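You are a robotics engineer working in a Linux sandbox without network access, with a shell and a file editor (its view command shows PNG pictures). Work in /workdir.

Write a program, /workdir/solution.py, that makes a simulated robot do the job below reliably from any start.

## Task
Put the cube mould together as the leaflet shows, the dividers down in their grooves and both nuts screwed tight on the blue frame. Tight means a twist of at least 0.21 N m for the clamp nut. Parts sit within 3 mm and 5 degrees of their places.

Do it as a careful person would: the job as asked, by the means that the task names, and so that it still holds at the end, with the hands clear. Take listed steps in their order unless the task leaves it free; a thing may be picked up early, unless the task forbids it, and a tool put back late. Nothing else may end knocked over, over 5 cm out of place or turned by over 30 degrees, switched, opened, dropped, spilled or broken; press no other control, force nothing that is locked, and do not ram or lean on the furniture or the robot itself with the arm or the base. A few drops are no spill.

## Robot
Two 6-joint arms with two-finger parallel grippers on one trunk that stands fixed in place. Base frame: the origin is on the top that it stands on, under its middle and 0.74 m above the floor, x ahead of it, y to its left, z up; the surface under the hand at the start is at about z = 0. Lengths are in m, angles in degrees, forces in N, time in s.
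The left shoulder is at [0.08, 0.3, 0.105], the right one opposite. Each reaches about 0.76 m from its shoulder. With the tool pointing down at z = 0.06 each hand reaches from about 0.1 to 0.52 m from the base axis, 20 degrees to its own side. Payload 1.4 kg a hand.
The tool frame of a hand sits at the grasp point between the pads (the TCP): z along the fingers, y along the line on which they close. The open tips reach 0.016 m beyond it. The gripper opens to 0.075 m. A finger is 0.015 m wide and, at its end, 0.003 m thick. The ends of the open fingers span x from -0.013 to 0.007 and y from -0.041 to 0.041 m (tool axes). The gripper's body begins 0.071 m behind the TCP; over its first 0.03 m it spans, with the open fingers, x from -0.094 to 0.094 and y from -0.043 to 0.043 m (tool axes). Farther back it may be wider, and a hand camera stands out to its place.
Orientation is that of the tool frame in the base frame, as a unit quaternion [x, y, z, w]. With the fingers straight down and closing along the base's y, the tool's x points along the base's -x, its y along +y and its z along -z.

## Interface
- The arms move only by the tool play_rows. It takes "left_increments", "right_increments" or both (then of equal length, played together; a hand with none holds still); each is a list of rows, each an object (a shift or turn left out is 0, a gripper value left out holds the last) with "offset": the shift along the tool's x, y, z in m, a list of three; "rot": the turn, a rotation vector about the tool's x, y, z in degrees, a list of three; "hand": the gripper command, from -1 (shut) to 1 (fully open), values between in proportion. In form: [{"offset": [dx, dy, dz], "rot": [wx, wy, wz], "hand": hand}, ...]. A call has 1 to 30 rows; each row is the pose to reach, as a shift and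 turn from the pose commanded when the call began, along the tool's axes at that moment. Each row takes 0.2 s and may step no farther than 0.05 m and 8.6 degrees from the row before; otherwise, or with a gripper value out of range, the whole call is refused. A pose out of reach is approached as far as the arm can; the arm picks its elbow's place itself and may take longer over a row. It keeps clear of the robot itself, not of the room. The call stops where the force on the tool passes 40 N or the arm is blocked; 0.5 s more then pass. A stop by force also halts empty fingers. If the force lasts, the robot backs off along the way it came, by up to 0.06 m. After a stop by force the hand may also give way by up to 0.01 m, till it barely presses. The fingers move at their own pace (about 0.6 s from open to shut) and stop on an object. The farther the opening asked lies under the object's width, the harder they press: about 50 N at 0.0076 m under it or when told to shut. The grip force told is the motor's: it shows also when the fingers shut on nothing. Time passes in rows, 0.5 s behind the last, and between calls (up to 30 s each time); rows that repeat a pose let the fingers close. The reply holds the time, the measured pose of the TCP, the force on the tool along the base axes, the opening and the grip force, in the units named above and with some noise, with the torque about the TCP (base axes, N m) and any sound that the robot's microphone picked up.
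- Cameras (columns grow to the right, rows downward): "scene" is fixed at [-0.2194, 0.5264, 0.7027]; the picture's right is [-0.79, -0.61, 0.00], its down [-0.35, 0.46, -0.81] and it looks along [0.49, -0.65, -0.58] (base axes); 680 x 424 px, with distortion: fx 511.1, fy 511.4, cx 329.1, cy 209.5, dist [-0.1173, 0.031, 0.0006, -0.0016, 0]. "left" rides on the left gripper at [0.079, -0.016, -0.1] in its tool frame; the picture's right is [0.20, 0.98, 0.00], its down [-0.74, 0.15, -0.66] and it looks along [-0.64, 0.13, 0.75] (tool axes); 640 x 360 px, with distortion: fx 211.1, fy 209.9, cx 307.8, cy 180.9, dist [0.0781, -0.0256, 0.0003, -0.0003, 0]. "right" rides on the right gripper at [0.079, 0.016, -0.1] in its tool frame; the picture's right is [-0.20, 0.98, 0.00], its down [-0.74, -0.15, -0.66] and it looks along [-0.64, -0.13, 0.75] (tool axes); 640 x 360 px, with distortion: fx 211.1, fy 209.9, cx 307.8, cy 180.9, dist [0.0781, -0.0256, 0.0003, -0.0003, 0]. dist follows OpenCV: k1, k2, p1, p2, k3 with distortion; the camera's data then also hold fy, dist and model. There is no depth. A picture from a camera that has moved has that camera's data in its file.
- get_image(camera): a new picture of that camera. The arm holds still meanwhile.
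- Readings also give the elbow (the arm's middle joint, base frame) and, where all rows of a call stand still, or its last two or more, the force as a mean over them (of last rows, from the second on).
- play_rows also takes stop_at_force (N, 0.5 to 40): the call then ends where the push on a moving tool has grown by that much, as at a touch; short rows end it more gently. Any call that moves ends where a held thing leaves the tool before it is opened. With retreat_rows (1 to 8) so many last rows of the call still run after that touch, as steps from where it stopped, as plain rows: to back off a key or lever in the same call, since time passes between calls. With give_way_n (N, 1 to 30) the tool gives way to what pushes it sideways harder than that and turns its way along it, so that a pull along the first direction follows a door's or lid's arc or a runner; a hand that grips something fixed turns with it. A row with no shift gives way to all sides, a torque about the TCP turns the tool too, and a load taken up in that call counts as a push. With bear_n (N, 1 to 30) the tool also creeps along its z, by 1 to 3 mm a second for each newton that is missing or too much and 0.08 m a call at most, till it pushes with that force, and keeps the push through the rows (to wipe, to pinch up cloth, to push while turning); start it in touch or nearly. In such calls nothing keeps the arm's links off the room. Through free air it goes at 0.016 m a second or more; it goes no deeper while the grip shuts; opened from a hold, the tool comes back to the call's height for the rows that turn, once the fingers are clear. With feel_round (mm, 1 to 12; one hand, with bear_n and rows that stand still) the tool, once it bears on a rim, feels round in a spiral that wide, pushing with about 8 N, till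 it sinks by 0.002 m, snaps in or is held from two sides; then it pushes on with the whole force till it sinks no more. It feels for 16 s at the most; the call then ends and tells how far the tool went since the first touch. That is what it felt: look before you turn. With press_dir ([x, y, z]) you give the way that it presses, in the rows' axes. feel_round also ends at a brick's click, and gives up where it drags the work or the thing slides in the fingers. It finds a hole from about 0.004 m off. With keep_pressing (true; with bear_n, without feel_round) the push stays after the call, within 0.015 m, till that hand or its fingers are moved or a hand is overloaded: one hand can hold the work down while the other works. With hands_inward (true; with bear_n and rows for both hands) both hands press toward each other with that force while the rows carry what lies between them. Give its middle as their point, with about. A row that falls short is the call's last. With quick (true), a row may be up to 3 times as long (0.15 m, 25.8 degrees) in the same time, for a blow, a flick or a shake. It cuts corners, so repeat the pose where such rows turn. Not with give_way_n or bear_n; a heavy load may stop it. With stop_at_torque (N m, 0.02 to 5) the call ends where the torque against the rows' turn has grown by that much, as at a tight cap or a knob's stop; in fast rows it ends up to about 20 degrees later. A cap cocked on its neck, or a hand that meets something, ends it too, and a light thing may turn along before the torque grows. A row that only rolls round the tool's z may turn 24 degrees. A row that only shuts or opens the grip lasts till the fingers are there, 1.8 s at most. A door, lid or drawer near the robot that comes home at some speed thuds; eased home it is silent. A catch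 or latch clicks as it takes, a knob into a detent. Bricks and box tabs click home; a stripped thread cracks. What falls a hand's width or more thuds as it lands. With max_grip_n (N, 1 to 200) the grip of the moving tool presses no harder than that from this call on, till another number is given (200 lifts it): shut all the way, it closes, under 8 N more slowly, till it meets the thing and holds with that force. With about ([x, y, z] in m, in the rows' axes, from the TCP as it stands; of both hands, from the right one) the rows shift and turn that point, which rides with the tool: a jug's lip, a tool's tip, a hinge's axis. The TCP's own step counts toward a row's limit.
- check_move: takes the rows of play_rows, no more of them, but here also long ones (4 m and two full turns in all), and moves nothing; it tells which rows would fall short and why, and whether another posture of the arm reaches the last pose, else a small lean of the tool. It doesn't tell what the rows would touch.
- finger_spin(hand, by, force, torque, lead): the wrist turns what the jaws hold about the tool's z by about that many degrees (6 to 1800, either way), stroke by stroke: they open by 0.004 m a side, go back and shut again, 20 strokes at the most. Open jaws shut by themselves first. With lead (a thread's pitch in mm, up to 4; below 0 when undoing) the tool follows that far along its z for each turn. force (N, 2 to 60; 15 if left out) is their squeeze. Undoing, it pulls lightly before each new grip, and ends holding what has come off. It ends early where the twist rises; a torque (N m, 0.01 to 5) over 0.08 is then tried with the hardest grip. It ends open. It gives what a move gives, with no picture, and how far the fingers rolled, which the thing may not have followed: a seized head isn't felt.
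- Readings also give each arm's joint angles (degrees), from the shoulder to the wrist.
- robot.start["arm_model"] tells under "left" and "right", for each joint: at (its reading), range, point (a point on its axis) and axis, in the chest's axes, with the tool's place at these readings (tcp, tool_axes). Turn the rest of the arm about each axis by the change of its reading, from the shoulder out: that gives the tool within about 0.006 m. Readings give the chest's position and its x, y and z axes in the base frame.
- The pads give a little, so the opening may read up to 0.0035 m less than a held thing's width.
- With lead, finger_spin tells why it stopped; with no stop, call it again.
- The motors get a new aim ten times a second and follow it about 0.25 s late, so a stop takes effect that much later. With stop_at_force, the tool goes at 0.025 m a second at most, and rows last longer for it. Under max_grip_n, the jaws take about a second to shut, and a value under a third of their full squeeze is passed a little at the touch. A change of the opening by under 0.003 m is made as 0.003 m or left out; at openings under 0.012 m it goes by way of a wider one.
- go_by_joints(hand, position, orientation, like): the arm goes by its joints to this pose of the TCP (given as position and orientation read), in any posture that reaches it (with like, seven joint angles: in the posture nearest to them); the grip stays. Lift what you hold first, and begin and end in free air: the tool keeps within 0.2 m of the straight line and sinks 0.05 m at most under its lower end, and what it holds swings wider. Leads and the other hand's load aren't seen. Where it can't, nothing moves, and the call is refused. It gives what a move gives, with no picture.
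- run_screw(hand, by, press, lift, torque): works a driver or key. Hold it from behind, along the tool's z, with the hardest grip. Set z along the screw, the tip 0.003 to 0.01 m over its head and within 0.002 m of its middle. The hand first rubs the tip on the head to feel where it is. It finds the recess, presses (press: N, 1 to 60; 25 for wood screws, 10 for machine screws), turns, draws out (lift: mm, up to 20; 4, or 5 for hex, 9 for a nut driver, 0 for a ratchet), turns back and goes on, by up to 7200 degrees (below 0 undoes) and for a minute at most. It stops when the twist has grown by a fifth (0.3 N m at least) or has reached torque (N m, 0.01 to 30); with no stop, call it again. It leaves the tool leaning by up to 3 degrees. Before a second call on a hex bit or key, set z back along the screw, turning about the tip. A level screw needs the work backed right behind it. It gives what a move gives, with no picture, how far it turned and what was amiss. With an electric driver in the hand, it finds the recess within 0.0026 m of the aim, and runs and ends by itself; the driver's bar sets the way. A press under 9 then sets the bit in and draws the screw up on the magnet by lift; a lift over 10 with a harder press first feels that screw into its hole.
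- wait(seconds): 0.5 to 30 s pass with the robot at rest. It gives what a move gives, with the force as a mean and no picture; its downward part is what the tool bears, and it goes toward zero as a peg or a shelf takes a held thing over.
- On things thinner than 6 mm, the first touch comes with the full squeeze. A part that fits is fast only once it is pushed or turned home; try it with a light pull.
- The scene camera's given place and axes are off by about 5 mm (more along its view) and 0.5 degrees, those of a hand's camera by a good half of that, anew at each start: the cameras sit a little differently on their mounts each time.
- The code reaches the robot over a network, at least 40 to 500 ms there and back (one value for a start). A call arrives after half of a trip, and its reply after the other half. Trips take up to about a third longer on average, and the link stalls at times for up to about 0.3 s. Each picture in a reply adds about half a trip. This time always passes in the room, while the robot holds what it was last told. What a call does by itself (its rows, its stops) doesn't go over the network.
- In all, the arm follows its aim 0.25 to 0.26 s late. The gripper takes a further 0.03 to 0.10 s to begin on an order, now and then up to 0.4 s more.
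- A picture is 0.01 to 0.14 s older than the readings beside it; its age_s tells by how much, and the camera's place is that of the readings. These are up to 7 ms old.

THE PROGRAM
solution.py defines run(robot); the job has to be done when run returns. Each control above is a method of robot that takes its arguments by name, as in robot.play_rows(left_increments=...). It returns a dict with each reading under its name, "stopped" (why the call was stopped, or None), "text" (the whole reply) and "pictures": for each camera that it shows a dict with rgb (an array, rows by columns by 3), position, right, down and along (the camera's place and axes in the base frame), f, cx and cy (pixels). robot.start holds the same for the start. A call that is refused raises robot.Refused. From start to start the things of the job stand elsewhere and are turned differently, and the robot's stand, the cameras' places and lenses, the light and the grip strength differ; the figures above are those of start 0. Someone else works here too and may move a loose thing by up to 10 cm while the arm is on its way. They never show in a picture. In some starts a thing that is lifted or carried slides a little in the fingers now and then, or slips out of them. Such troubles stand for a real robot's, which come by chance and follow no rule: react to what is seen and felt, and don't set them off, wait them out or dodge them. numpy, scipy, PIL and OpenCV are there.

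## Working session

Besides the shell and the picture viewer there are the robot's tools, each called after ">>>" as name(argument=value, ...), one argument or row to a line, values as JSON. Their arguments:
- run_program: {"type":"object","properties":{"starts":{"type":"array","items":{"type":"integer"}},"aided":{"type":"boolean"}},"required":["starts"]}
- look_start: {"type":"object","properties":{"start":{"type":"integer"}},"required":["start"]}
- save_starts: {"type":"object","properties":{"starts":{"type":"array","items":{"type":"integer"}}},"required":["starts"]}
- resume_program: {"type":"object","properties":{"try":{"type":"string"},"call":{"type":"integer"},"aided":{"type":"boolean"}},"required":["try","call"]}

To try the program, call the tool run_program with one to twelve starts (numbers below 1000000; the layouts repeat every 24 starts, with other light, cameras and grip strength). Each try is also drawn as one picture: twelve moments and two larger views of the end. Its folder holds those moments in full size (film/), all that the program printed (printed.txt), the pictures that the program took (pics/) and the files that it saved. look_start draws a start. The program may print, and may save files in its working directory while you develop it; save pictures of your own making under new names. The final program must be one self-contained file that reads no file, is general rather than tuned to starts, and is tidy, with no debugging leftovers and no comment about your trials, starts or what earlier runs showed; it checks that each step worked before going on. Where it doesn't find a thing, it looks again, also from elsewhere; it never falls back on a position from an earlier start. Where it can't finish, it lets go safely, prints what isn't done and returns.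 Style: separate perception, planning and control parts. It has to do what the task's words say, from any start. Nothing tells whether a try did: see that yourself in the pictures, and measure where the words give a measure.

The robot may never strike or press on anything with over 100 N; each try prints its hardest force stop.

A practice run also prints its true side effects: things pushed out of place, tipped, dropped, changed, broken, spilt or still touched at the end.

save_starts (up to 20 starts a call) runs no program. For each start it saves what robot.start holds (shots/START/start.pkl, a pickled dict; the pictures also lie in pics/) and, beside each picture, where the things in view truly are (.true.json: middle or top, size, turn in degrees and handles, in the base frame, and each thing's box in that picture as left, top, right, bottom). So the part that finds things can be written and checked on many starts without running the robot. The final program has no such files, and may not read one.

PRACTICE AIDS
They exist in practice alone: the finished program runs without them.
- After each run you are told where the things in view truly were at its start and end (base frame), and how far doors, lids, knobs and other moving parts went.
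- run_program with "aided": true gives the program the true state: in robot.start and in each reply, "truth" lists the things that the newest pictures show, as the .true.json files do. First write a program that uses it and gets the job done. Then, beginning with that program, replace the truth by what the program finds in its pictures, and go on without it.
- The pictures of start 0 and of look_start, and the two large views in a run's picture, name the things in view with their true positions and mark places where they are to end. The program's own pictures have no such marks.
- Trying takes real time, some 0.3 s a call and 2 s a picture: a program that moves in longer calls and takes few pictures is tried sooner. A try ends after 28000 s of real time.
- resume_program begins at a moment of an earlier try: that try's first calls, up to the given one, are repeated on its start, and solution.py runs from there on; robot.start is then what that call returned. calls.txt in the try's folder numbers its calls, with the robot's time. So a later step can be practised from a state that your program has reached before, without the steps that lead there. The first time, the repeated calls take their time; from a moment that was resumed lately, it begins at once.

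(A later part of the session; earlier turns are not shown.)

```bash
def spot(world''')
open('/workdir/src/d_search.py','w').write(s)
E
cat > dev/harness.py <<'E'

# ---- development only ----
import pickle, time, traceback, zlib
np.set_printoptions(precision=2,suppress=True,linewidth=200)
class Tape:
    def __init__(s,robot):
        s.robot=robot;s.Refused=robot.Refused;s.start=robot.start;s.log=[('start',{},robot.start)];s.truth=robot.start.get('truth');s.n=0
    def __getattr__(s,name):
        def call(**kw):
            s.n+=1
            try: rep=getattr(s.robot,name)(**kw)
            except s.Refused as e:
                s.log.append((name,kw,('refused',str(e))));raise
            s.log.append((name,kw,rep))
            if rep.get('truth'): s.truth=rep['truth']
            snd=[l for l in rep.get('text','').split('\n') if 'sound' in l or 'heard' in l]
            if snd: say('SOUND',snd)
            return rep
        return call
    def dump(s): pickle.dump(s.log,open('tape.pkl','wb'))
def e6(A,B):
    d=inverse(B)@A;return np.r_[d[:3,3]/MM,turn_of(d)/DEG].round(1)
LOG=[];TAPE=[None];_print=print
def say(*a): LOG.append(f'[{TAPE[0].n}] '+' '.join(str(x) for x in a))
def print(*a): say('PRINT',*a);_print(f'[{TAPE[0].n}]',*a)
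def wrapm(cls,name,before=None,after=None):
    f=getattr(cls,name)
    def g(s,*a,**k):
        if before: say(name,before(s,*a,**k))
        r=f(s,*a,**k)
        if after: say(' ',name,after(s,r,*a,**k))
        return r
    setattr(cls,name,g)
def P3(F): return f'({F[0,3]:.3f},{F[1,3]:.3f},{F[2,3]:.3f},{yaw_of(F)/DEG:.0f})'
def ms(M): return ' '.join(f'{m.thing.shape.name}:{m.agreeing.sum()}/{len(m.edges)}' for m in M)
_spot=spot
def spot(w,v,t,guess=None):
    r=_spot(w,v,t,guess)
    if r or guess is not None: say('  spot',v.camera,t.shape.name,r and P3(w.pose(t)),r and ms([w.last.get(t)] if w.last.get(t) else []),'' if guess is None or not r else e6(w.pose(t),guess))
    return r
World.last={}
_obs=World.observe
def obs(s,v,things,widest=12):
    M=_obs(s,v,things,widest);s.lastM=M;return M
World.observe=obs
wrapm(Scout,'check_base',None,lambda s,r,v,others=(),widest=12:ms(s.world.lastM)+' '+' '.join(str(np.r_[s.world.value(t)[:3]/MM,s.world.value(t)[3:]/DEG].round(1)) for t in others))
wrapm(Scout,'search',lambda s,w:[t.shape.name for t in w],lambda s,r,w:[t.shape.name for t in s.missing])
wrapm(Scout,'calibrate',None,lambda s,r,side:(side,(s.world.value((side,'zero'))/DEG).round(1)))
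wrapm(Job,'take_up',lambda s,a,t:f'{t.thing.shape.name} {a.side} lean {tilt_of(t.grasp.tool)/DEG:.0f} at {t.grasp.tool[:3,3]/MM} cost {t.cost:.1f} -> {"base" if t.goal.parent else "table"} {P3(t.goal.local)}',lambda s,r,a,t:f'gap {a.gap} sag {a.sag[:3]/MM} F {a.force} M {a.moment}')
wrapm(Job,'work_in',None,lambda s,r,a,entry,feet,level,*x:f'{r} depth {s.depths(a,feet,level)/MM} miss {e6(s.world.pose(a.load),entry)} F {a.force}')
wrapm(Job,'press_down',None,lambda s,r,a,f:f'miss {e6(s.world.pose(a.load),f)} F {a.force}')
wrapm(Job,'put_in',None,lambda s,r,a,p,v:f'{p.shape.name} {e6(s.world.local_pose(p.thing),p.local@v)}')
wrapm(Job,'reach_for',None,lambda s,r,n:f'{r[0].side} span {4*len(r[1])-4} lean {tilt_of(r[1][0])/DEG:.0f}')
wrapm(Job,'run_down',None,lambda s,r,n,g:r)
wrapm(Job,'tighten',None,lambda s,r,n:(r,s.twists.get(n)))
_run=run
def run(robot):
    TAPE[0]=robot=Tape(robot);t0=time.process_time()
    try: _run(robot)
    except Exception: print(traceback.format_exc()[-700:])
    finally:
        say('cpu',round(time.process_time()-t0));open('log.txt','w').write('\n'.join(LOG)+'\n');robot.dump()
E
cat > dev/mock.py <<'E'
"""kinematic stand-in for the robot, with perfect sight"""
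import sys
sys.path.insert(0,'/workdir/dev')
from S import *
class Mock:
    class Refused(Exception): pass
    def __init__(s,i):
        s.start=pickle.load(open(f'/workdir/shots/{i}/start.pkl','rb'));s.start['truth']=truth_all(i)
        s.T={d:pose(Rotation.from_quat(s.start[d+'_orientation']).as_matrix(),s.start[d+'_position']) for d in SIDES};s.gap={d:0.075 for d in SIDES};s.rows=0;s.width=0.016
    def reply(s):
        r={'stopped':None,'text':''}
        for d in SIDES: r.update({d+'_position':s.T[d][:3,3].tolist(),d+'_orientation':Rotation.from_matrix(s.T[d][:3,:3]).as_quat().tolist(),d+'_ft_force':[0,0,0],d+'_moment':[0,0,.4],d+'_finger_gap':s.gap[d]})
        return r
    def play_rows(s,**kw):
        for d in SIDES:
            T0=s.T[d]
            for row in kw.get(d+'_increments',[]):
                T=T0@pose(turn(np.array(row['rot'])*DEG),row['offset']);a,b=separation(T,s.T[d]);assert a<0.05 and b<8.6*DEG,(a,b/DEG)
                s.T[d]=T;s.rows+=1
                if 'hand' in row: s.gap[d]=(row['hand']+1)/2*0.075 or s.width
        return s.reply()
    def get_image(s,camera):
        p=dict(s.start['pictures'][camera]);p['rgb']=np.zeros_like(p['rgb'])+np.uint8([180,150,105])
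        if camera in SIDES:
            C=s.T[camera]@MOUNT[camera];p.update(position=C[:3,3],right=C[:3,0],down=C[:3,1],along=C[:3,2])
        return {'pictures':{camera:p}}
def play(i):
    os.chdir('/tmp');ns={};exec(compile(open('/workdir/solution.py').read(),'/workdir/solution.py','exec'),ns)
    m=Mock(i);T=[t for t in m.start['truth'] if t['name']!='mould divider']
    if not any(t['name']=='leaflet' for t in T): T+=[t for t in truth_of(tape2(i+24)) if t['name']=='leaflet']
    def fspot(w,v,t,guess=None):
        if guess is None:
            k=next((u for u in T if KINDS[u['name']].lower()==t.shape.name),None)
            if k is None: return False
            T.remove(k);guess=flat_pose(*k['centre'][:2],k['yaw']*DEG)
        w.put(t,None,guess,resting(.5,.3));return True
    def fobs(s,v,things,widest=12):
        s.covariance*=0.02/np.maximum(1e-9,1) if s.covariance.max()>1e-5 else 1
        M=[ns['Match'](t,np.zeros((20,14)),None,None,np.ones(20)) for t in things]
        for x in M: x.misses=np.zeros(20)
        return M
    ns['_spot']=fspot;ns['_obs']=fobs
    tu=ns['Job'].take_up
    def take_up(s,a,t): m.width=ns['HANDLING'][t.thing.shape].width;return tu(s,a,t)
    ns['Job'].take_up=take_up;ns['Tape'].dump=lambda s:0
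    print(i,end=': ');ns['run'](m);print('   rows',m.rows,ns['LOG'][-1],flush=True)
if __name__=='__main__':
    for i in sys.argv[1:]: play(int(i))
E
sed -i 's#^cd /workdir; cat#cd /workdir; for f in src/*.py; do cat $f; echo; echo; done | python3 -c "import sys,re;print(re.sub(r\\"\\\\n{4,}\\",\\"\\\\n\\\\n\\\\n\\",sys.stdin.read()).rstrip())" > /tmp/final.py; cat#; s#cat src/\*.py dev#cat /tmp/final.py dev#' dev/mk.sh; cat dev/mk.sh; dev/mk.sh; export OMP_NUM_THREADS=1 OPENBLAS_NUM_THREADS=1; python3 dev/mock.py 7
```

```text
#!/bin/bash
cd /workdir; for f in src/*.py; do cat $f; echo; echo; done | python3 -c "import sys,re;print(re.sub(r\"\\n{4,}\",\"\\n\\n\\n\",sys.stdin.read()).rstrip())" > /tmp/final.py; cat /tmp/final.py dev/harness.py "$@" > solution.py; python3 -c "import ast;ast.parse(open('solution.py').read())"
7: [480] The mould is assembled.
   rows 3905 [480] cpu 19
```

```bash
cd /workdir && ls && wc -l src/*.py dev/*.py && cat dev/mk.sh && cat dev/harness.py && cat dev/mock.py
```

```text
dev
pics
runs
shots
solution.py
src
start0
tools_show.py
   197 src/a_geometry.py
   269 src/b_models.py
   348 src/c_perception.py
   189 src/d_search.py
   349 src/e_planning.py
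   154 src/f_arm.py
   531 src/g_job.py
    80 dev/S.py
    55 dev/arm0.py
     5 dev/build.py
     8 dev/dv.py
    75 dev/edge.py
    62 dev/errfit.py
    13 dev/errmodel.py
   154 dev/exp1.py
   174 dev/exp2.py
   201 dev/exp3.py
   162 dev/exp4.py
   214 dev/exp5.py
   231 dev/exp6.py
    47 dev/fingerfit.py
    31 dev/geo1.py
    62 dev/harness.py
    48 dev/kin.py
    45 dev/kin0.py
    33 dev/lib0.py
    48 dev/mock.py
    16 dev/mont.py
  3801 total
#!/bin/bash
cd /workdir; for f in src/*.py; do cat $f; echo; echo; done | python3 -c "import sys,re;print(re.sub(r\"\\n{4,}\",\"\\n\\n\\n\",sys.stdin.read()).rstrip())" > /tmp/final.py; cat /tmp/final.py dev/harness.py "$@" > solution.py; python3 -c "import ast;ast.parse(open('solution.py').read())"

# ---- development only ----
import pickle, time, traceback, zlib
np.set_printoptions(precision=2,suppress=True,linewidth=200)
class Tape:
    def __init__(s,robot):
        s.robot=robot;s.Refused=robot.Refused;s.start=robot.start;s.log=[('start',{},robot.start)];s.truth=robot.start.get('truth');s.n=0
    def __getattr__(s,name):
        def call(**kw):
            s.n+=1
            try: rep=getattr(s.robot,name)(**kw)
            except s.Refused as e:
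                s.log.append((name,kw,('refused',str(e))));raise
            s.log.append((name,kw,rep))
            if rep.get('truth'): s.truth=rep['truth']
            snd=[l for l in rep.get('text','').split('\n') if 'sound' in l or 'heard' in l]
            if snd: say('SOUND',snd)
            return rep
        return call
    def dump(s): pickle.dump(s.log,open('tape.pkl','wb'))
def e6(A,B):
    d=inverse(B)@A;return np.r_[d[:3,3]/MM,turn_of(d)/DEG].round(1)
LOG=[];TAPE=[None];_print=print
def say(*a): LOG.append(f'[{TAPE[0].n}] '+' '.join(str(x) for x in a))
def print(*a): say('PRINT',*a);_print(f'[{TAPE[0].n}]',*a)
def wrapm(cls,name,before=None,after=None):
    f=getattr(cls,name)
    def g(s,*a,**k):
        if before: say(name,before(s,*a,**k))
        r=f(s,*a,**k)
        if after: say(' ',name,after(s,r,*a,**k))
        return r
    setattr(cls,name,g)
def P3(F): return f'({F[0,3]:.3f},{F[1,3]:.3f},{F[2,3]:.3f},{yaw_of(F)/DEG:.0f})'
def ms(M): return ' '.join(f'{m.thing.shape.name}:{m.agreeing.sum()}/{len(m.edges)}' for m in M)
_spot=spot
def spot(w,v,t,guess=None):
    r=_spot(w,v,t,guess)
    if r or guess is not None: say('  spot',v.camera,t.shape.name,r and P3(w.pose(t)),r and ms([w.last.get(t)] if w.last.get(t) else []),'' if guess is None or not r else e6(w.pose(t),guess))
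    return r
World.last={}
_obs=World.observe
def obs(s,v,things,widest=12):
    M=_obs(s,v,things,widest);s.lastM=M;return M
World.observe=obs
wrapm(Scout,'check_base',None,lambda s,r,v,others=(),widest=12:ms(s.world.lastM)+' '+' '.join(str(np.r_[s.world.value(t)[:3]/MM,s.world.value(t)[3:]/DEG].round(1)) for t in others))
wrapm(Scout,'search',lambda s,w:[t.shape.name for t in w],lambda s,r,w:[t.shape.name for t in s.missing])
wrapm(Scout,'calibrate',None,lambda s,r,side:(side,(s.world.value((side,'zero'))/DEG).round(1)))
wrapm(Job,'take_up',lambda s,a,t:f'{t.thing.shape.name} {a.side} lean {tilt_of(t.grasp.tool)/DEG:.0f} at {t.grasp.tool[:3,3]/MM} cost {t.cost:.1f} -> {"base" if t.goal.parent else "table"} {P3(t.goal.local)}',lambda s,r,a,t:f'gap {a.gap} sag {a.sag[:3]/MM} F {a.force} M {a.moment}')
wrapm(Job,'work_in',None,lambda s,r,a,entry,feet,level,*x:f'{r} depth {s.depths(a,feet,level)/MM} miss {e6(s.world.pose(a.load),entry)} F {a.force}')
wrapm(Job,'press_down',None,lambda s,r,a,f:f'miss {e6(s.world.pose(a.load),f)} F {a.force}')
wrapm(Job,'put_in',None,lambda s,r,a,p,v:f'{p.shape.name} {e6(s.world.local_pose(p.thing),p.local@v)}')
wrapm(Job,'reach_for',None,lambda s,r,n:f'{r[0].side} span {4*len(r[1])-4} lean {tilt_of(r[1][0])/DEG:.0f}')
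wrapm(Job,'run_down',None,lambda s,r,n,g:r)
wrapm(Job,'tighten',None,lambda s,r,n:(r,s.twists.get(n)))
_run=run
def run(robot):
    TAPE[0]=robot=Tape(robot);t0=time.process_time()
    try: _run(robot)
    except Exception: print(traceback.format_exc()[-700:])
    finally:
        say('cpu',round(time.process_time()-t0));open('log.txt','w').write('\n'.join(LOG)+'\n');robot.dump()
"""kinematic stand-in for the robot, with perfect sight"""
import sys
sys.path.insert(0,'/workdir/dev')
from S import *
class Mock:
    class Refused(Exception): pass
    def __init__(s,i):
        s.start=pickle.load(open(f'/workdir/shots/{i}/start.pkl','rb'));s.start['truth']=truth_all(i)
        s.T={d:pose(Rotation.from_quat(s.start[d+'_orientation']).as_matrix(),s.start[d+'_position']) for d in SIDES};s.gap={d:0.075 for d in SIDES};s.rows=0;s.width=0.016
    def reply(s):
        r={'stopped':None,'text':''}
        for d in SIDES: r.update({d+'_position':s.T[d][:3,3].tolist(),d+'_orientation':Rotation.from_matrix(s.T[d][:3,:3]).as_quat().tolist(),d+'_ft_force':[0,0,0],d+'_moment':[0,0,.4],d+'_finger_gap':s.gap[d]})
        return r
    def play_rows(s,**kw):
        for d in SIDES:
            T0=s.T[d]
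            for row in kw.get(d+'_increments',[]):
                T=T0@pose(turn(np.array(row['rot'])*DEG),row['offset']);a,b=separation(T,s.T[d]);assert a<0.05 and b<8.6*DEG,(a,b/DEG)
                s.T[d]=T;s.rows+=1
                if 'hand' in row: s.gap[d]=(row['hand']+1)/2*0.075 or s.width
        return s.reply()
    def get_image(s,camera):
        p=dict(s.start['pictures'][camera]);p['rgb']=np.zeros_like(p['rgb'])+np.uint8([180,150,105])
        if camera in SIDES:
            C=s.T[camera]@MOUNT[camera];p.update(position=C[:3,3],right=C[:3,0],down=C[:3,1],along=C[:3,2])
        return {'pictures':{camera:p}}
def play(i):
    os.chdir('/tmp');ns={};exec(compile(open('/workdir/solution.py').read(),'/workdir/solution.py','exec'),ns)
    m=Mock(i);T=[t for t in m.start['truth'] if t['name']!='mould divider']
    if not any(t['name']=='leaflet' for t in T): T+=[t for t in truth_of(tape2(i+24)) if t['name']=='leaflet']
    def fspot(w,v,t,guess=None):
        if guess is None:
            k=next((u for u in T if KINDS[u['name']].lower()==t.shape.name),None)
            if k is None: return False
            T.remove(k);guess=flat_pose(*k['centre'][:2],k['yaw']*DEG)
        w.put(t,None,guess,resting(.5,.3));return True
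    def fobs(s,v,things,widest=12):
        s.covariance*=0.02/np.maximum(1e-9,1) if s.covariance.max()>1e-5 else 1
        M=[ns['Match'](t,np.zeros((20,14)),None,None,np.ones(20)) for t in things]
        for x in M: x.misses=np.zeros(20)
        return M
    ns['_spot']=fspot;ns['_obs']=fobs
    tu=ns['Job'].take_up
    def take_up(s,a,t): m.width=ns['HANDLING'][t.thing.shape].width;return tu(s,a,t)
    ns['Job'].take_up=take_up;ns['Tape'].dump=lambda s:0
    print(i,end=': ');ns['run'](m);print('   rows',m.rows,ns['LOG'][-1],flush=True)
if __name__=='__main__':
    for i in sys.argv[1:]: play(int(i))
```

```bash
cd /workdir && cat src/a_geometry.py src/b_models.py
```

```text
"""Assembles the cube mould: two walls, four dividers, the filling frame and two clamp nuts.

The file has five parts: geometry, models (arm and things), perception, planning and control.
All lengths are in metres and all angles in radians. Poses are 4 x 4 matrices.
"""
import contextlib
import functools
import itertools

import cv2
import numpy as np
from scipy.optimize import linear_sum_assignment
from scipy.spatial import ConvexHull
from scipy.spatial.distance import cdist
from scipy.spatial.transform import Rotation

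# ======================================================================================
# Geometry
# ======================================================================================

MM = 0.001
DEG = np.pi / 180
X, Y, Z = np.eye(3)
DOWN = np.diag([-1.0, 1.0, -1.0])


def turn(vector):
    """Rotation matrix of a rotation vector."""
    return cv2.Rodrigues(np.asarray(vector, float))[0]


def turn_of(matrix):
    """Rotation vector of a rotation matrix."""
    return cv2.Rodrigues(np.ascontiguousarray(matrix[:3, :3]))[0].ravel()


def pose(rotation=None, position=(0.0, 0.0, 0.0)):
    result = np.eye(4)
    if rotation is not None:
        result[:3, :3] = rotation
    result[:3, 3] = position
    return result


def flat_pose(x, y, yaw, z=0.0):
    return pose(turn(Z * yaw), (x, y, z))


def inverse(frame):
    return pose(frame[:3, :3].T, -frame[:3, :3].T @ frame[:3, 3])


def apply(frame, points):
    return np.asarray(points) @ frame[:3, :3].T + frame[:3, 3]


def shifted(frame, shift):
    return pose(frame[:3, :3], frame[:3, 3] + shift)


def raised(frame, height):
    return shifted(frame, Z * height)


def nudge(error, pivot=(0.0, 0.0, 0.0)):
    """The motion that turns by error[3:] about the pivot and shifts by error[:3]."""
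    rotation = turn(error[3:6])
    return pose(rotation, error[:3] + pivot - rotation @ pivot)


def blend(start, end, share):
    """The pose that lies the given share of the straight way from start to end."""
    rotation = turn(share * turn_of(end[:3, :3] @ start[:3, :3].T)) @ start[:3, :3]
    return pose(rotation, start[:3, 3] + share * (end[:3, 3] - start[:3, 3]))


def separation(first, second):
    """Distance and angle between two poses."""
    return (np.linalg.norm(first[:3, 3] - second[:3, 3]),
            np.linalg.norm(turn_of(first[:3, :3].T @ second[:3, :3])))


def offset(frame, reference):
    """Shift and turn (six numbers, base axes) that take the reference to the frame."""
    return np.r_[frame[:3, 3] - reference[:3, 3], turn_of(frame[:3, :3] @ reference[:3, :3].T)]


def displaced(frame, change):
    """The frame moved by such an offset."""
    return pose(turn(change[3:]) @ frame[:3, :3], frame[:3, 3] + change[:3])


def yaw_of(frame):
    return np.arctan2(frame[1, 0], frame[0, 0])


def tilt_of(frame):
    return np.arccos(np.clip(abs(frame[2, 2]), 0, 1))


def wrap(angle, period=2 * np.pi):
    return (angle + period / 2) % period - period / 2


def unit(vectors):
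    return vectors / np.maximum(np.linalg.norm(vectors, axis=-1, keepdims=True), 1e-12)


def twists(axes, origin):
    """Twists (6 x 6) of shifts along and turns about three axes through a point."""
    result = np.zeros((6, 6))
    result[:3, :3] = result[3:, 3:] = axes
    result[:3, 3:] = np.cross(origin, axes.T).T
    return result


def rectangle(length, width, x=0.0, y=0.0):
    return np.array([(-1, -1), (1, -1), (1, 1), (-1, 1)]) * (length / 2, width / 2) + (x, y)


def circle(radius, x=0.0, y=0.0, corners=16):
    angles = np.arange(corners) * 2 * np.pi / corners
    return np.c_[np.cos(angles), np.sin(angles)] * radius * (1 + 3.3 / corners ** 2) + (x, y)


def prism(outline, bottom, top):
    return np.array([(x, y, z) for x, y in outline for z in (bottom, top)])


def balls(points, radius=0.0):
    """Rows of centre and radius."""
    return np.c_[points, np.full(len(points), radius)]


def moved_balls(frame, rows):
    return np.c_[apply(frame, rows[:, :3]), rows[:, 3]]


def ball_gap(first, second):
    return (cdist(first[:, :3], second[:, :3]) - first[:, 3:] - second[:, 3]).min()


def balls_hide(rows, points, eye):
    """Which points the balls hide from the eye."""
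    sights, towards = unit(points - eye), rows[:, :3] - eye
    along = sights @ towards.T
    between = (along > 0) & (along < np.linalg.norm(points - eye, axis=1)[:, None])
    return (between & ((towards ** 2).sum(1) - along ** 2 < rows[:, 3] ** 2)).any(1)


def surface_points(bodies, step):
    """The corners of convex bodies and points about a step apart on their faces."""
    points = []
    for body in bodies:
        for triangle in body[ConvexHull(body).simplices]:
            count = int(2 * np.linalg.norm(np.ptp(triangle, axis=0)) / step) + 1
            first, second = np.triu_indices(count + 1)
            points.append(np.c_[first, second - first, count - second] @ triangle / count)
    points = np.vstack(points)
    outer = np.argsort(-np.linalg.norm(points - points.mean(0), axis=1))
    _, first = np.unique((points[outer] / step).round(), axis=0, return_index=True)
    return np.vstack([*bodies, points[outer[first]]])


class Solids:
    """A set of convex bodies, each kept as its bounding planes."""

    def __init__(self, bodies):
        self.bodies = [np.asarray(body, float) for body in bodies]
        planes = [np.unique(ConvexHull(body).equations.round(7), axis=0) for body in self.bodies]
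        most = max(len(faces) for faces in planes)
        self.planes = np.array([np.resize(faces, (most, 4)) for faces in planes])
        self.corners = np.vstack(self.bodies)
        self.low, self.high = self.corners.min(0), self.corners.max(0)
        self.centre = (self.low + self.high) / 2
        self.radius = np.linalg.norm(self.high - self.centre)

    def distance(self, points):
        """A lower bound of each point's distance from the bodies, negative inside."""
        return (self.planes[..., :3] @ points.T + self.planes[..., 3:]).max(1).min(0)

    def clearance(self, rows, limit):
        """The least distance of some balls from the bodies, if it is under the limit."""
        rows = rows[np.maximum(self.low - rows[:, :3], rows[:, :3] - self.high).max(1) - rows[:, 3] < limit]
        return (self.distance(rows[:, :3]) - rows[:, 3]).min(initial=limit)

    def hide(self, points, eye, margin):
        """Which points the bodies, grown by the margin, hide from the eye."""
        start = self.planes[..., :3] @ points.T + self.planes[..., 3:] - margin
        end = (self.planes[..., :3] @ eye + self.planes[..., 3])[..., None] - margin
        slope = end - start
        crossing = -start / np.where(np.abs(slope) < 1e-12, 1e-12, slope)
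        enter = np.where(slope < 0, crossing, 0).max(1).clip(0, None)
        leave = np.where(slope >= 0, crossing, 1).min(1).clip(None, 1)
        return (enter < leave).any(0)


# ======================================================================================
# Models: the arm
# ======================================================================================

SIDES = ("left", "right")
FOOT = {"left": np.array([0.06, 0.3, 0.0]), "right": np.array([0.06, -0.3, 0.0])}
JOINT_AXES = (Z, Y, Y, Y, X, Z)
JOINT_STEPS = np.array([(0, 0, 0), (0.02, 0, 0.105), (0, 0, 0.264), (0.245, 0, 0.06), (0, 0, -0.074), (0, 0, 0)])
JOINT_LOW = np.array([-148, -88, -66, -178, -88, -118]) * DEG
JOINT_HIGH = np.array([148, 118, 85, -2, 88, 118]) * DEG
WRIST_TO_TOOL = pose(DOWN, (-0.044, 0.0, -0.1663))
FULL_GAP = 0.075
TIP = 0.016


def other_side(side):
    return SIDES[side == "left"]


def camera_mount(sign):
    axes = [[0.2029 * sign, -0.7384, -0.6431], [0.9792, 0.153 * sign, 0.1332 * sign], [0.0, -0.6568, 0.754]]
    return pose(Rotation.from_matrix(axes).as_matrix(), (0.0786, -0.0163 * sign, -0.0996))


MOUNT = {"left": camera_mount(1), "right": camera_mount(-1)}


def arm_frames(side, joints):
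    """The frames of the six joints and, last, of the tool."""
    frames = [pose(None, FOOT[side])]
    for axis, step, angle in zip(JOINT_AXES, JOINT_STEPS, joints):
        frames.append(frames[-1] @ pose(turn(axis * angle), step))
    return frames[1:] + [frames[-1] @ WRIST_TO_TOOL]


def arm_joints(side, tool):
    """The elbow-up joint angles that give this tool pose, or None if it is too far."""
    wrist = tool @ inverse(WRIST_TO_TOOL)
    x, y, z = wrist[:3, 3] - FOOT[side]
    swing = np.arctan2(y, x)
    axes = turn(-Z * swing) @ wrist[:3, :3]
    pitch = np.arctan2(axes[0, 2], axes[2, 2])
    out = np.hypot(x, y) - JOINT_STEPS[1, 0] - JOINT_STEPS[4, 2] * np.sin(pitch)
    up = z - JOINT_STEPS[1, 2] - JOINT_STEPS[4, 2] * np.cos(pitch)
    upper, fore = np.linalg.norm(JOINT_STEPS[2:4], axis=1)
    cosine = (out ** 2 + up ** 2 - upper ** 2 - fore ** 2) / (2 * upper * fore)
    if abs(cosine) > 1:
        return None
    bend = np.arccos(cosine)
    shoulder = np.arctan2(out, up) - np.arctan2(fore * np.sin(bend), upper + fore * cosine)
    elbow = bend - np.arctan2(JOINT_STEPS[3, 0], JOINT_STEPS[3, 2])
    return np.array([swing, shoulder, elbow, pitch - shoulder - elbow,
                     np.arcsin(np.clip(-axes[1, 2], -1, 1)), np.arctan2(axes[1, 0], axes[1, 1])])


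def joint_room(joints):
    """How far the joints are from the nearest end of their range."""
    return -np.pi if joints is None else min((joints - JOINT_LOW).min(), (JOINT_HIGH - joints).min())


def finger_slices(*slices):
    """Corners of a finger from its cross sections: height, rear edge and thickness in mm."""
    return np.array([(x, y, z) for z, rear, thick in slices for x in (rear, 7) for y in (0, thick)]) * MM


FINGER = Solids([finger_slices((16, -6, 2.7), (1, -18.5, 5.5), (-11, -29, 7.7)),
                 finger_slices((-11, -29, 7.7), (-52, -68, 25.5)),
                 finger_slices((-52, -68, 25.5), (-70, -94, 25.5))])
PALM = Solids([prism(rectangle(0.102, 0.096, -0.043), -0.1, -0.064)])


def finger_poses(gap):
    """Where the two fingers are in the tool frame; the second one is a mirror image."""
    return [pose(np.diag([1.0, sign, 1.0]), (0, sign * gap / 2, 0)) for sign in (1, -1)]


def strung(start, end, count, radius):
    return balls(np.linspace(start, end, count), radius)


FINGER_BALLS = balls(surface_points(FINGER.bodies, 7 * MM))
WRIST_BALLS = np.vstack([balls(surface_points(PALM.bodies, 16 * MM), 2 * MM),
                         strung((-0.044, 0, -0.118), (-0.044, 0, -0.166), 3, 0.037),
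                         strung((-0.015, 0, -0.125), (0.079, 0, -0.11), 6, 0.016)])
UPPER_ARM_BALLS = 6
LINK_BALLS = {1: strung((0, 0, 0.06), (0, 0, 0.264), UPPER_ARM_BALLS, 0.037),
              2: np.vstack([strung((0, 0, 0), (0.05, 0, 0.055), 3, 0.052),
                            strung((0.08, 0, 0.06), (0.245, 0, 0.06), 6, 0.043)]),
              3: np.array([(0, 0, -0.035, 0.04), (0.03, 0, -0.07, 0.043), (0.062, 0, -0.07, 0.043)])}


def hand_balls(side, gap):
    """Balls that cover a hand with its camera, in the tool frame."""
    camera = balls([apply(MOUNT[side], (0, 0, -0.008))], 0.02)
    return np.vstack([moved_balls(finger, FINGER_BALLS) for finger in finger_poses(gap)] + [WRIST_BALLS, camera])


def link_balls(frames):
    return np.vstack([moved_balls(frames[joint], rows) for joint, rows in LINK_BALLS.items()])


def arm_balls(frames):
    """Few balls that cover a whole arm with its hand."""
    hand = [(-0.044, 0, -0.14, 0.045), (-0.044, 0, -0.07, 0.072), (-0.01, 0, -0.015, 0.05), (0.06, 0, -0.11, 0.045)]
    return np.vstack([link_balls(frames), moved_balls(frames[-1], np.array(hand))])


def pedestal(side):
    x, y, _ = FOOT[side]
    return [prism(circle(0.046, x + 0.005, y, 8), 0, 0.14), prism(rectangle(0.075, 0.205, x, y), 0, 0.008)]


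PEDESTALS = {side: Solids(pedestal(side)) for side in SIDES}
TRUNK = Solids([prism(circle(0.052, corners=12), 0, 0.115),
                np.vstack([prism(circle(0.028, x, corners=8), z, z + 0.01) for x, z in ((0, 0.1), (-0.165, 0.54))]),
                prism(circle(0.03, -0.16, corners=8), 0.54, 0.64), prism(rectangle(0.085, 0.135, -0.122), 0.62, 0.7)])


# ======================================================================================
# Models: the things
# ======================================================================================

# Mixes of red, green and blue, each counted against the table's wood, in which a thing stands out.
TINTS = {"dark": (-0.75, -0.45, 0.2), "steel": (-0.9, -0.3, 1.2), "blue": (-0.8, 0.0, 0.6),
         "brass": (0.9, 0.5, -1.4), "light": (0.7, 0.5, 0.0), "black": (-0.35, -0.4, -0.3),
         "paper": (-0.7, 0.0, 1.0)}
TINT_NAMES = list(TINTS)
OUTLINE, CREASE, ALWAYS = range(3)


def rim(outline, height, facing, tint, mode=OUTLINE, step=3 * MM):
    """Samples along the rim of a level face that faces up (1) or down (-1).

    A row holds the point, the rim's direction, the normals of the face and of the flank, the tint and
    the mode. An OUTLINE counts only where it borders the background, a CREASE wherever the face shows.
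    """
    rows = []
    for start, end in zip(outline, np.roll(outline, -1, axis=0)):
        along = unit(end - start)
        count = max(1, round(np.linalg.norm(end - start) / step))
        for share in (np.arange(count) + 0.5) / count:
            rows.append([*(start + share * (end - start)), height, *along, 0, 0, 0, facing,
                         along[1], -along[0], 0, TINT_NAMES.index(tint), mode])
    return np.array(rows)


def uprights(outline, bottom, top, tint, step=3 * MM):
    """Samples along the upright edges of a prism, in the form of rim()."""
    along = unit(np.roll(outline, -1, axis=0) - outline)
    normals = np.c_[along[:, 1], -along[:, 0], np.zeros(len(along))]
    return np.array([[*corner, z, *Z, *before, *after, TINT_NAMES.index(tint), OUTLINE]
                     for corner, before, after in zip(outline, np.roll(normals, 1, axis=0), normals)
                     for z in np.arange(bottom + step / 2, top, step)])


def silhouette(outline, bottom, top, tint, step=3 * MM):
    return np.vstack([rim(outline, top, 1, tint, step=step), rim(outline, bottom, -1, tint, step=step),
                      uprights(outline, bottom, top, tint, step)])


class Shape:
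    """What is known of a kind of thing: its convex bodies and the edges that show in pictures."""

    def __init__(self, name, bodies, edges):
        self.name = name
        self.solids = Solids(bodies)
        self.edges = np.vstack(edges)

    def balls(self):
        return balls(surface_points(self.solids.bodies, 9 * MM))


PLATE, WALL_HEIGHT, FRAME_HEIGHT, NUT_HEIGHT = 0.012, 0.050, 0.012, 0.016
STUD_X, STUD_TOP, STUD_RADIUS = 0.120, 0.094, 0.004
PIN_X, PIN_Y, PIN_TOP = 0.107, 0.033, 0.028
WALL_WIDTH, WALL_END, LUG_END, LUG_HEIGHT = 0.016, 0.093, 0.115, 0.008
GROOVES, GROOVE_WIDTH, GROOVE_DEPTH = (-0.084, -0.028, 0.028, 0.084), 0.0072, 0.004
DIVIDER_THICK, DIVIDER_WIDTH = 0.006, 0.057
SLOTS, SLOT_FLOOR = (-0.066, -0.022, 0.022, 0.066), 0.010
WINDOW_LENGTH, WINDOW_WIDTH, FRAME_WIDTH = 0.162, 0.050, 0.082
NUT_RADIUS, HUB_RADIUS, HUB_HEIGHT = 0.0143, 0.0075, 0.006
WALL_TOP = PLATE + WALL_HEIGHT
FRAME_TOP = WALL_TOP + FRAME_HEIGHT
THREAD_START, THREAD_PITCH = 0.0815, 0.00125


def base_shape():
    plate = rectangle(0.274, 0.116)
    studs = [prism(circle(STUD_RADIUS, x, corners=8), PLATE, STUD_TOP) for x in (-STUD_X, STUD_X)]
    pins = [prism(rectangle(0.006, 0.006, x, y), PLATE, PIN_TOP) for x in (-PIN_X, PIN_X) for y in (-PIN_Y, PIN_Y)]
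    return Shape("base", [prism(plate, 0, PLATE)] + studs + pins, [silhouette(plate, 0.002, PLATE, "dark", 4 * MM)])


def wall_shape():
    """The grooves are on the wall's -y side."""
    half, floor = WALL_WIDTH / 2, WALL_WIDTH / 2 - GROOVE_DEPTH
    top = [(-WALL_END, -half), (WALL_END, -half), (WALL_END, half)]
    for x in GROOVES[::-1]:
        right, left = x + GROOVE_WIDTH / 2, x - GROOVE_WIDTH / 2
        top += [(right, half), (right, floor), (left, floor), (left, half)]
    top = -np.array(top + [(-WALL_END, half)])
    lugs = rectangle(2 * LUG_END, WALL_WIDTH)
    lug_rim = rim(lugs, LUG_HEIGHT, 1, "steel", CREASE)
    holes = [rim(circle(0.0036, x, corners=8)[::-1], LUG_HEIGHT, 1, "steel", CREASE) for x in (-PIN_X, PIN_X)]
    return Shape("wall", [prism(rectangle(2 * WALL_END, WALL_WIDTH), 0, WALL_HEIGHT), prism(lugs, 0, LUG_HEIGHT)],
                 [rim(top, WALL_HEIGHT, 1, "steel", CREASE, 2 * MM), lug_rim[np.abs(lug_rim[:, 0]) > WALL_END]] + holes)


def divider_shape():
    outline = rectangle(DIVIDER_THICK, DIVIDER_WIDTH)
    return Shape("divider", [prism(outline, 0, WALL_HEIGHT)], [silhouette(outline, 0, WALL_HEIGHT, "brass", 2 * MM)])


def frame_shape(tip_width=0.032, shoulder=0.100):
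    end = np.array([(shoulder, -FRAME_WIDTH / 2), (0.136, -tip_width / 2), (0.136, tip_width / 2),
                    (shoulder, FRAME_WIDTH / 2)])
    end_body = np.vstack([end, [(WINDOW_LENGTH / 2, y) for y in (FRAME_WIDTH / 2, -FRAME_WIDTH / 2)]])
    rails = [rectangle(WINDOW_LENGTH + 0.002, (FRAME_WIDTH - WINDOW_WIDTH) / 2, 0, sign * (FRAME_WIDTH + WINDOW_WIDTH) / 4)
             for sign in (1, -1)]
    window = rectangle(WINDOW_LENGTH, WINDOW_WIDTH)[::-1]
    return Shape("frame", [prism(outline, 0, FRAME_HEIGHT) for outline in rails + [end_body, -end_body]],
                 [silhouette(np.vstack([end, -end]), 0, FRAME_HEIGHT, "blue"), silhouette(window, 0, FRAME_HEIGHT, "blue")])


def nut_shape():
    """A knurled disc that stands on a narrow hub."""
    return Shape("nut", [prism(circle(NUT_RADIUS, corners=12), HUB_HEIGHT, NUT_HEIGHT),
                         prism(circle(HUB_RADIUS, corners=8), 0, HUB_HEIGHT)],
                 [silhouette(circle(NUT_RADIUS, corners=36), HUB_HEIGHT, NUT_HEIGHT, "black"),
                  silhouette(circle(HUB_RADIUS, corners=18), 0, HUB_HEIGHT, "black")])


def holder_shape():
    plate = rectangle(0.180, 0.076)
    ribs = [prism(rectangle(0.018, 0.066, x), SLOT_FLOOR, 0.022) for x in SLOTS]
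    return Shape("holder", [prism(plate, 0, SLOT_FLOOR)] + ribs, [silhouette(plate, 0, SLOT_FLOOR, "dark", 4 * MM)])


BOARD = pose(turn(X * 59.7 * DEG), (0.0, -0.0965, 0.008))
BOARD_WIDTH, BOARD_HEIGHT = 0.42, 0.297
TOP_VIEW = (0.137, 0.057, 0.126, 0.061)


def leaflet_shape():
    """A board that leans back over its foot and faces -y, with a dark picture of the mould from above."""
    profile = [(-0.0965, 0.0), (-0.0965, 0.008), (0.054, 0.265), (0.06, 0.262), (0.0965, 0.0)]
    border = rim(rectangle(BOARD_WIDTH, BOARD_HEIGHT, 0, BOARD_HEIGHT / 2 - 0.003), 0, 1, "paper", CREASE, 10 * MM)
    edges = np.vstack([border[border[:, 1] < 0.1], rim(rectangle(*TOP_VIEW), 0, 1, "black", CREASE, 6 * MM)])
    edges[:, :12] = (edges[:, :12].reshape(-1, 3) @ BOARD[:3, :3].T).reshape(-1, 12)
    edges[:, :3] += BOARD[:3, 3]
    return Shape("leaflet", [[(x, y, z) for x in (-BOARD_WIDTH / 2, BOARD_WIDTH / 2) for y, z in profile]], [edges])


def fingers_shape(gap):
    """Both fingers in the tool frame, with their outer front edges and inner rear edges."""
    lines = [(Y, [(6.45, 3.4, 12), (6.4, 5.45, 1), (6.4, 7.45, -10.5), (6.4, 14.7, -28), (6.3, 22.3, -46)]),
             (-Y, [(-5.85, 0.1, 15), (-9.25, 0.05, 11), (-18.4, 0.15, 1), (-33.9, 1.25, -16), (-51.2, 2.45, -35)])]
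    edges = [[*apply(finger, start + share * (end - start)), *finger[:3, :3] @ unit(end - start), 0, 0, 0,
              *finger[:3, :3] @ outward, TINT_NAMES.index("black"), ALWAYS]
             for finger in finger_poses(gap) for outward, line in lines
             for start, end in itertools.pairwise(np.array(line) * MM) for share in np.arange(0.1, 1, 0.2)]
    return Shape("fingers", [apply(finger, body) for finger in finger_poses(gap) for body in FINGER.bodies], edges)


BASE, WALL, DIVIDER = base_shape(), wall_shape(), divider_shape()
FRAME, NUT, HOLDER, LEAFLET = frame_shape(), nut_shape(), holder_shape(), leaflet_shape()
```

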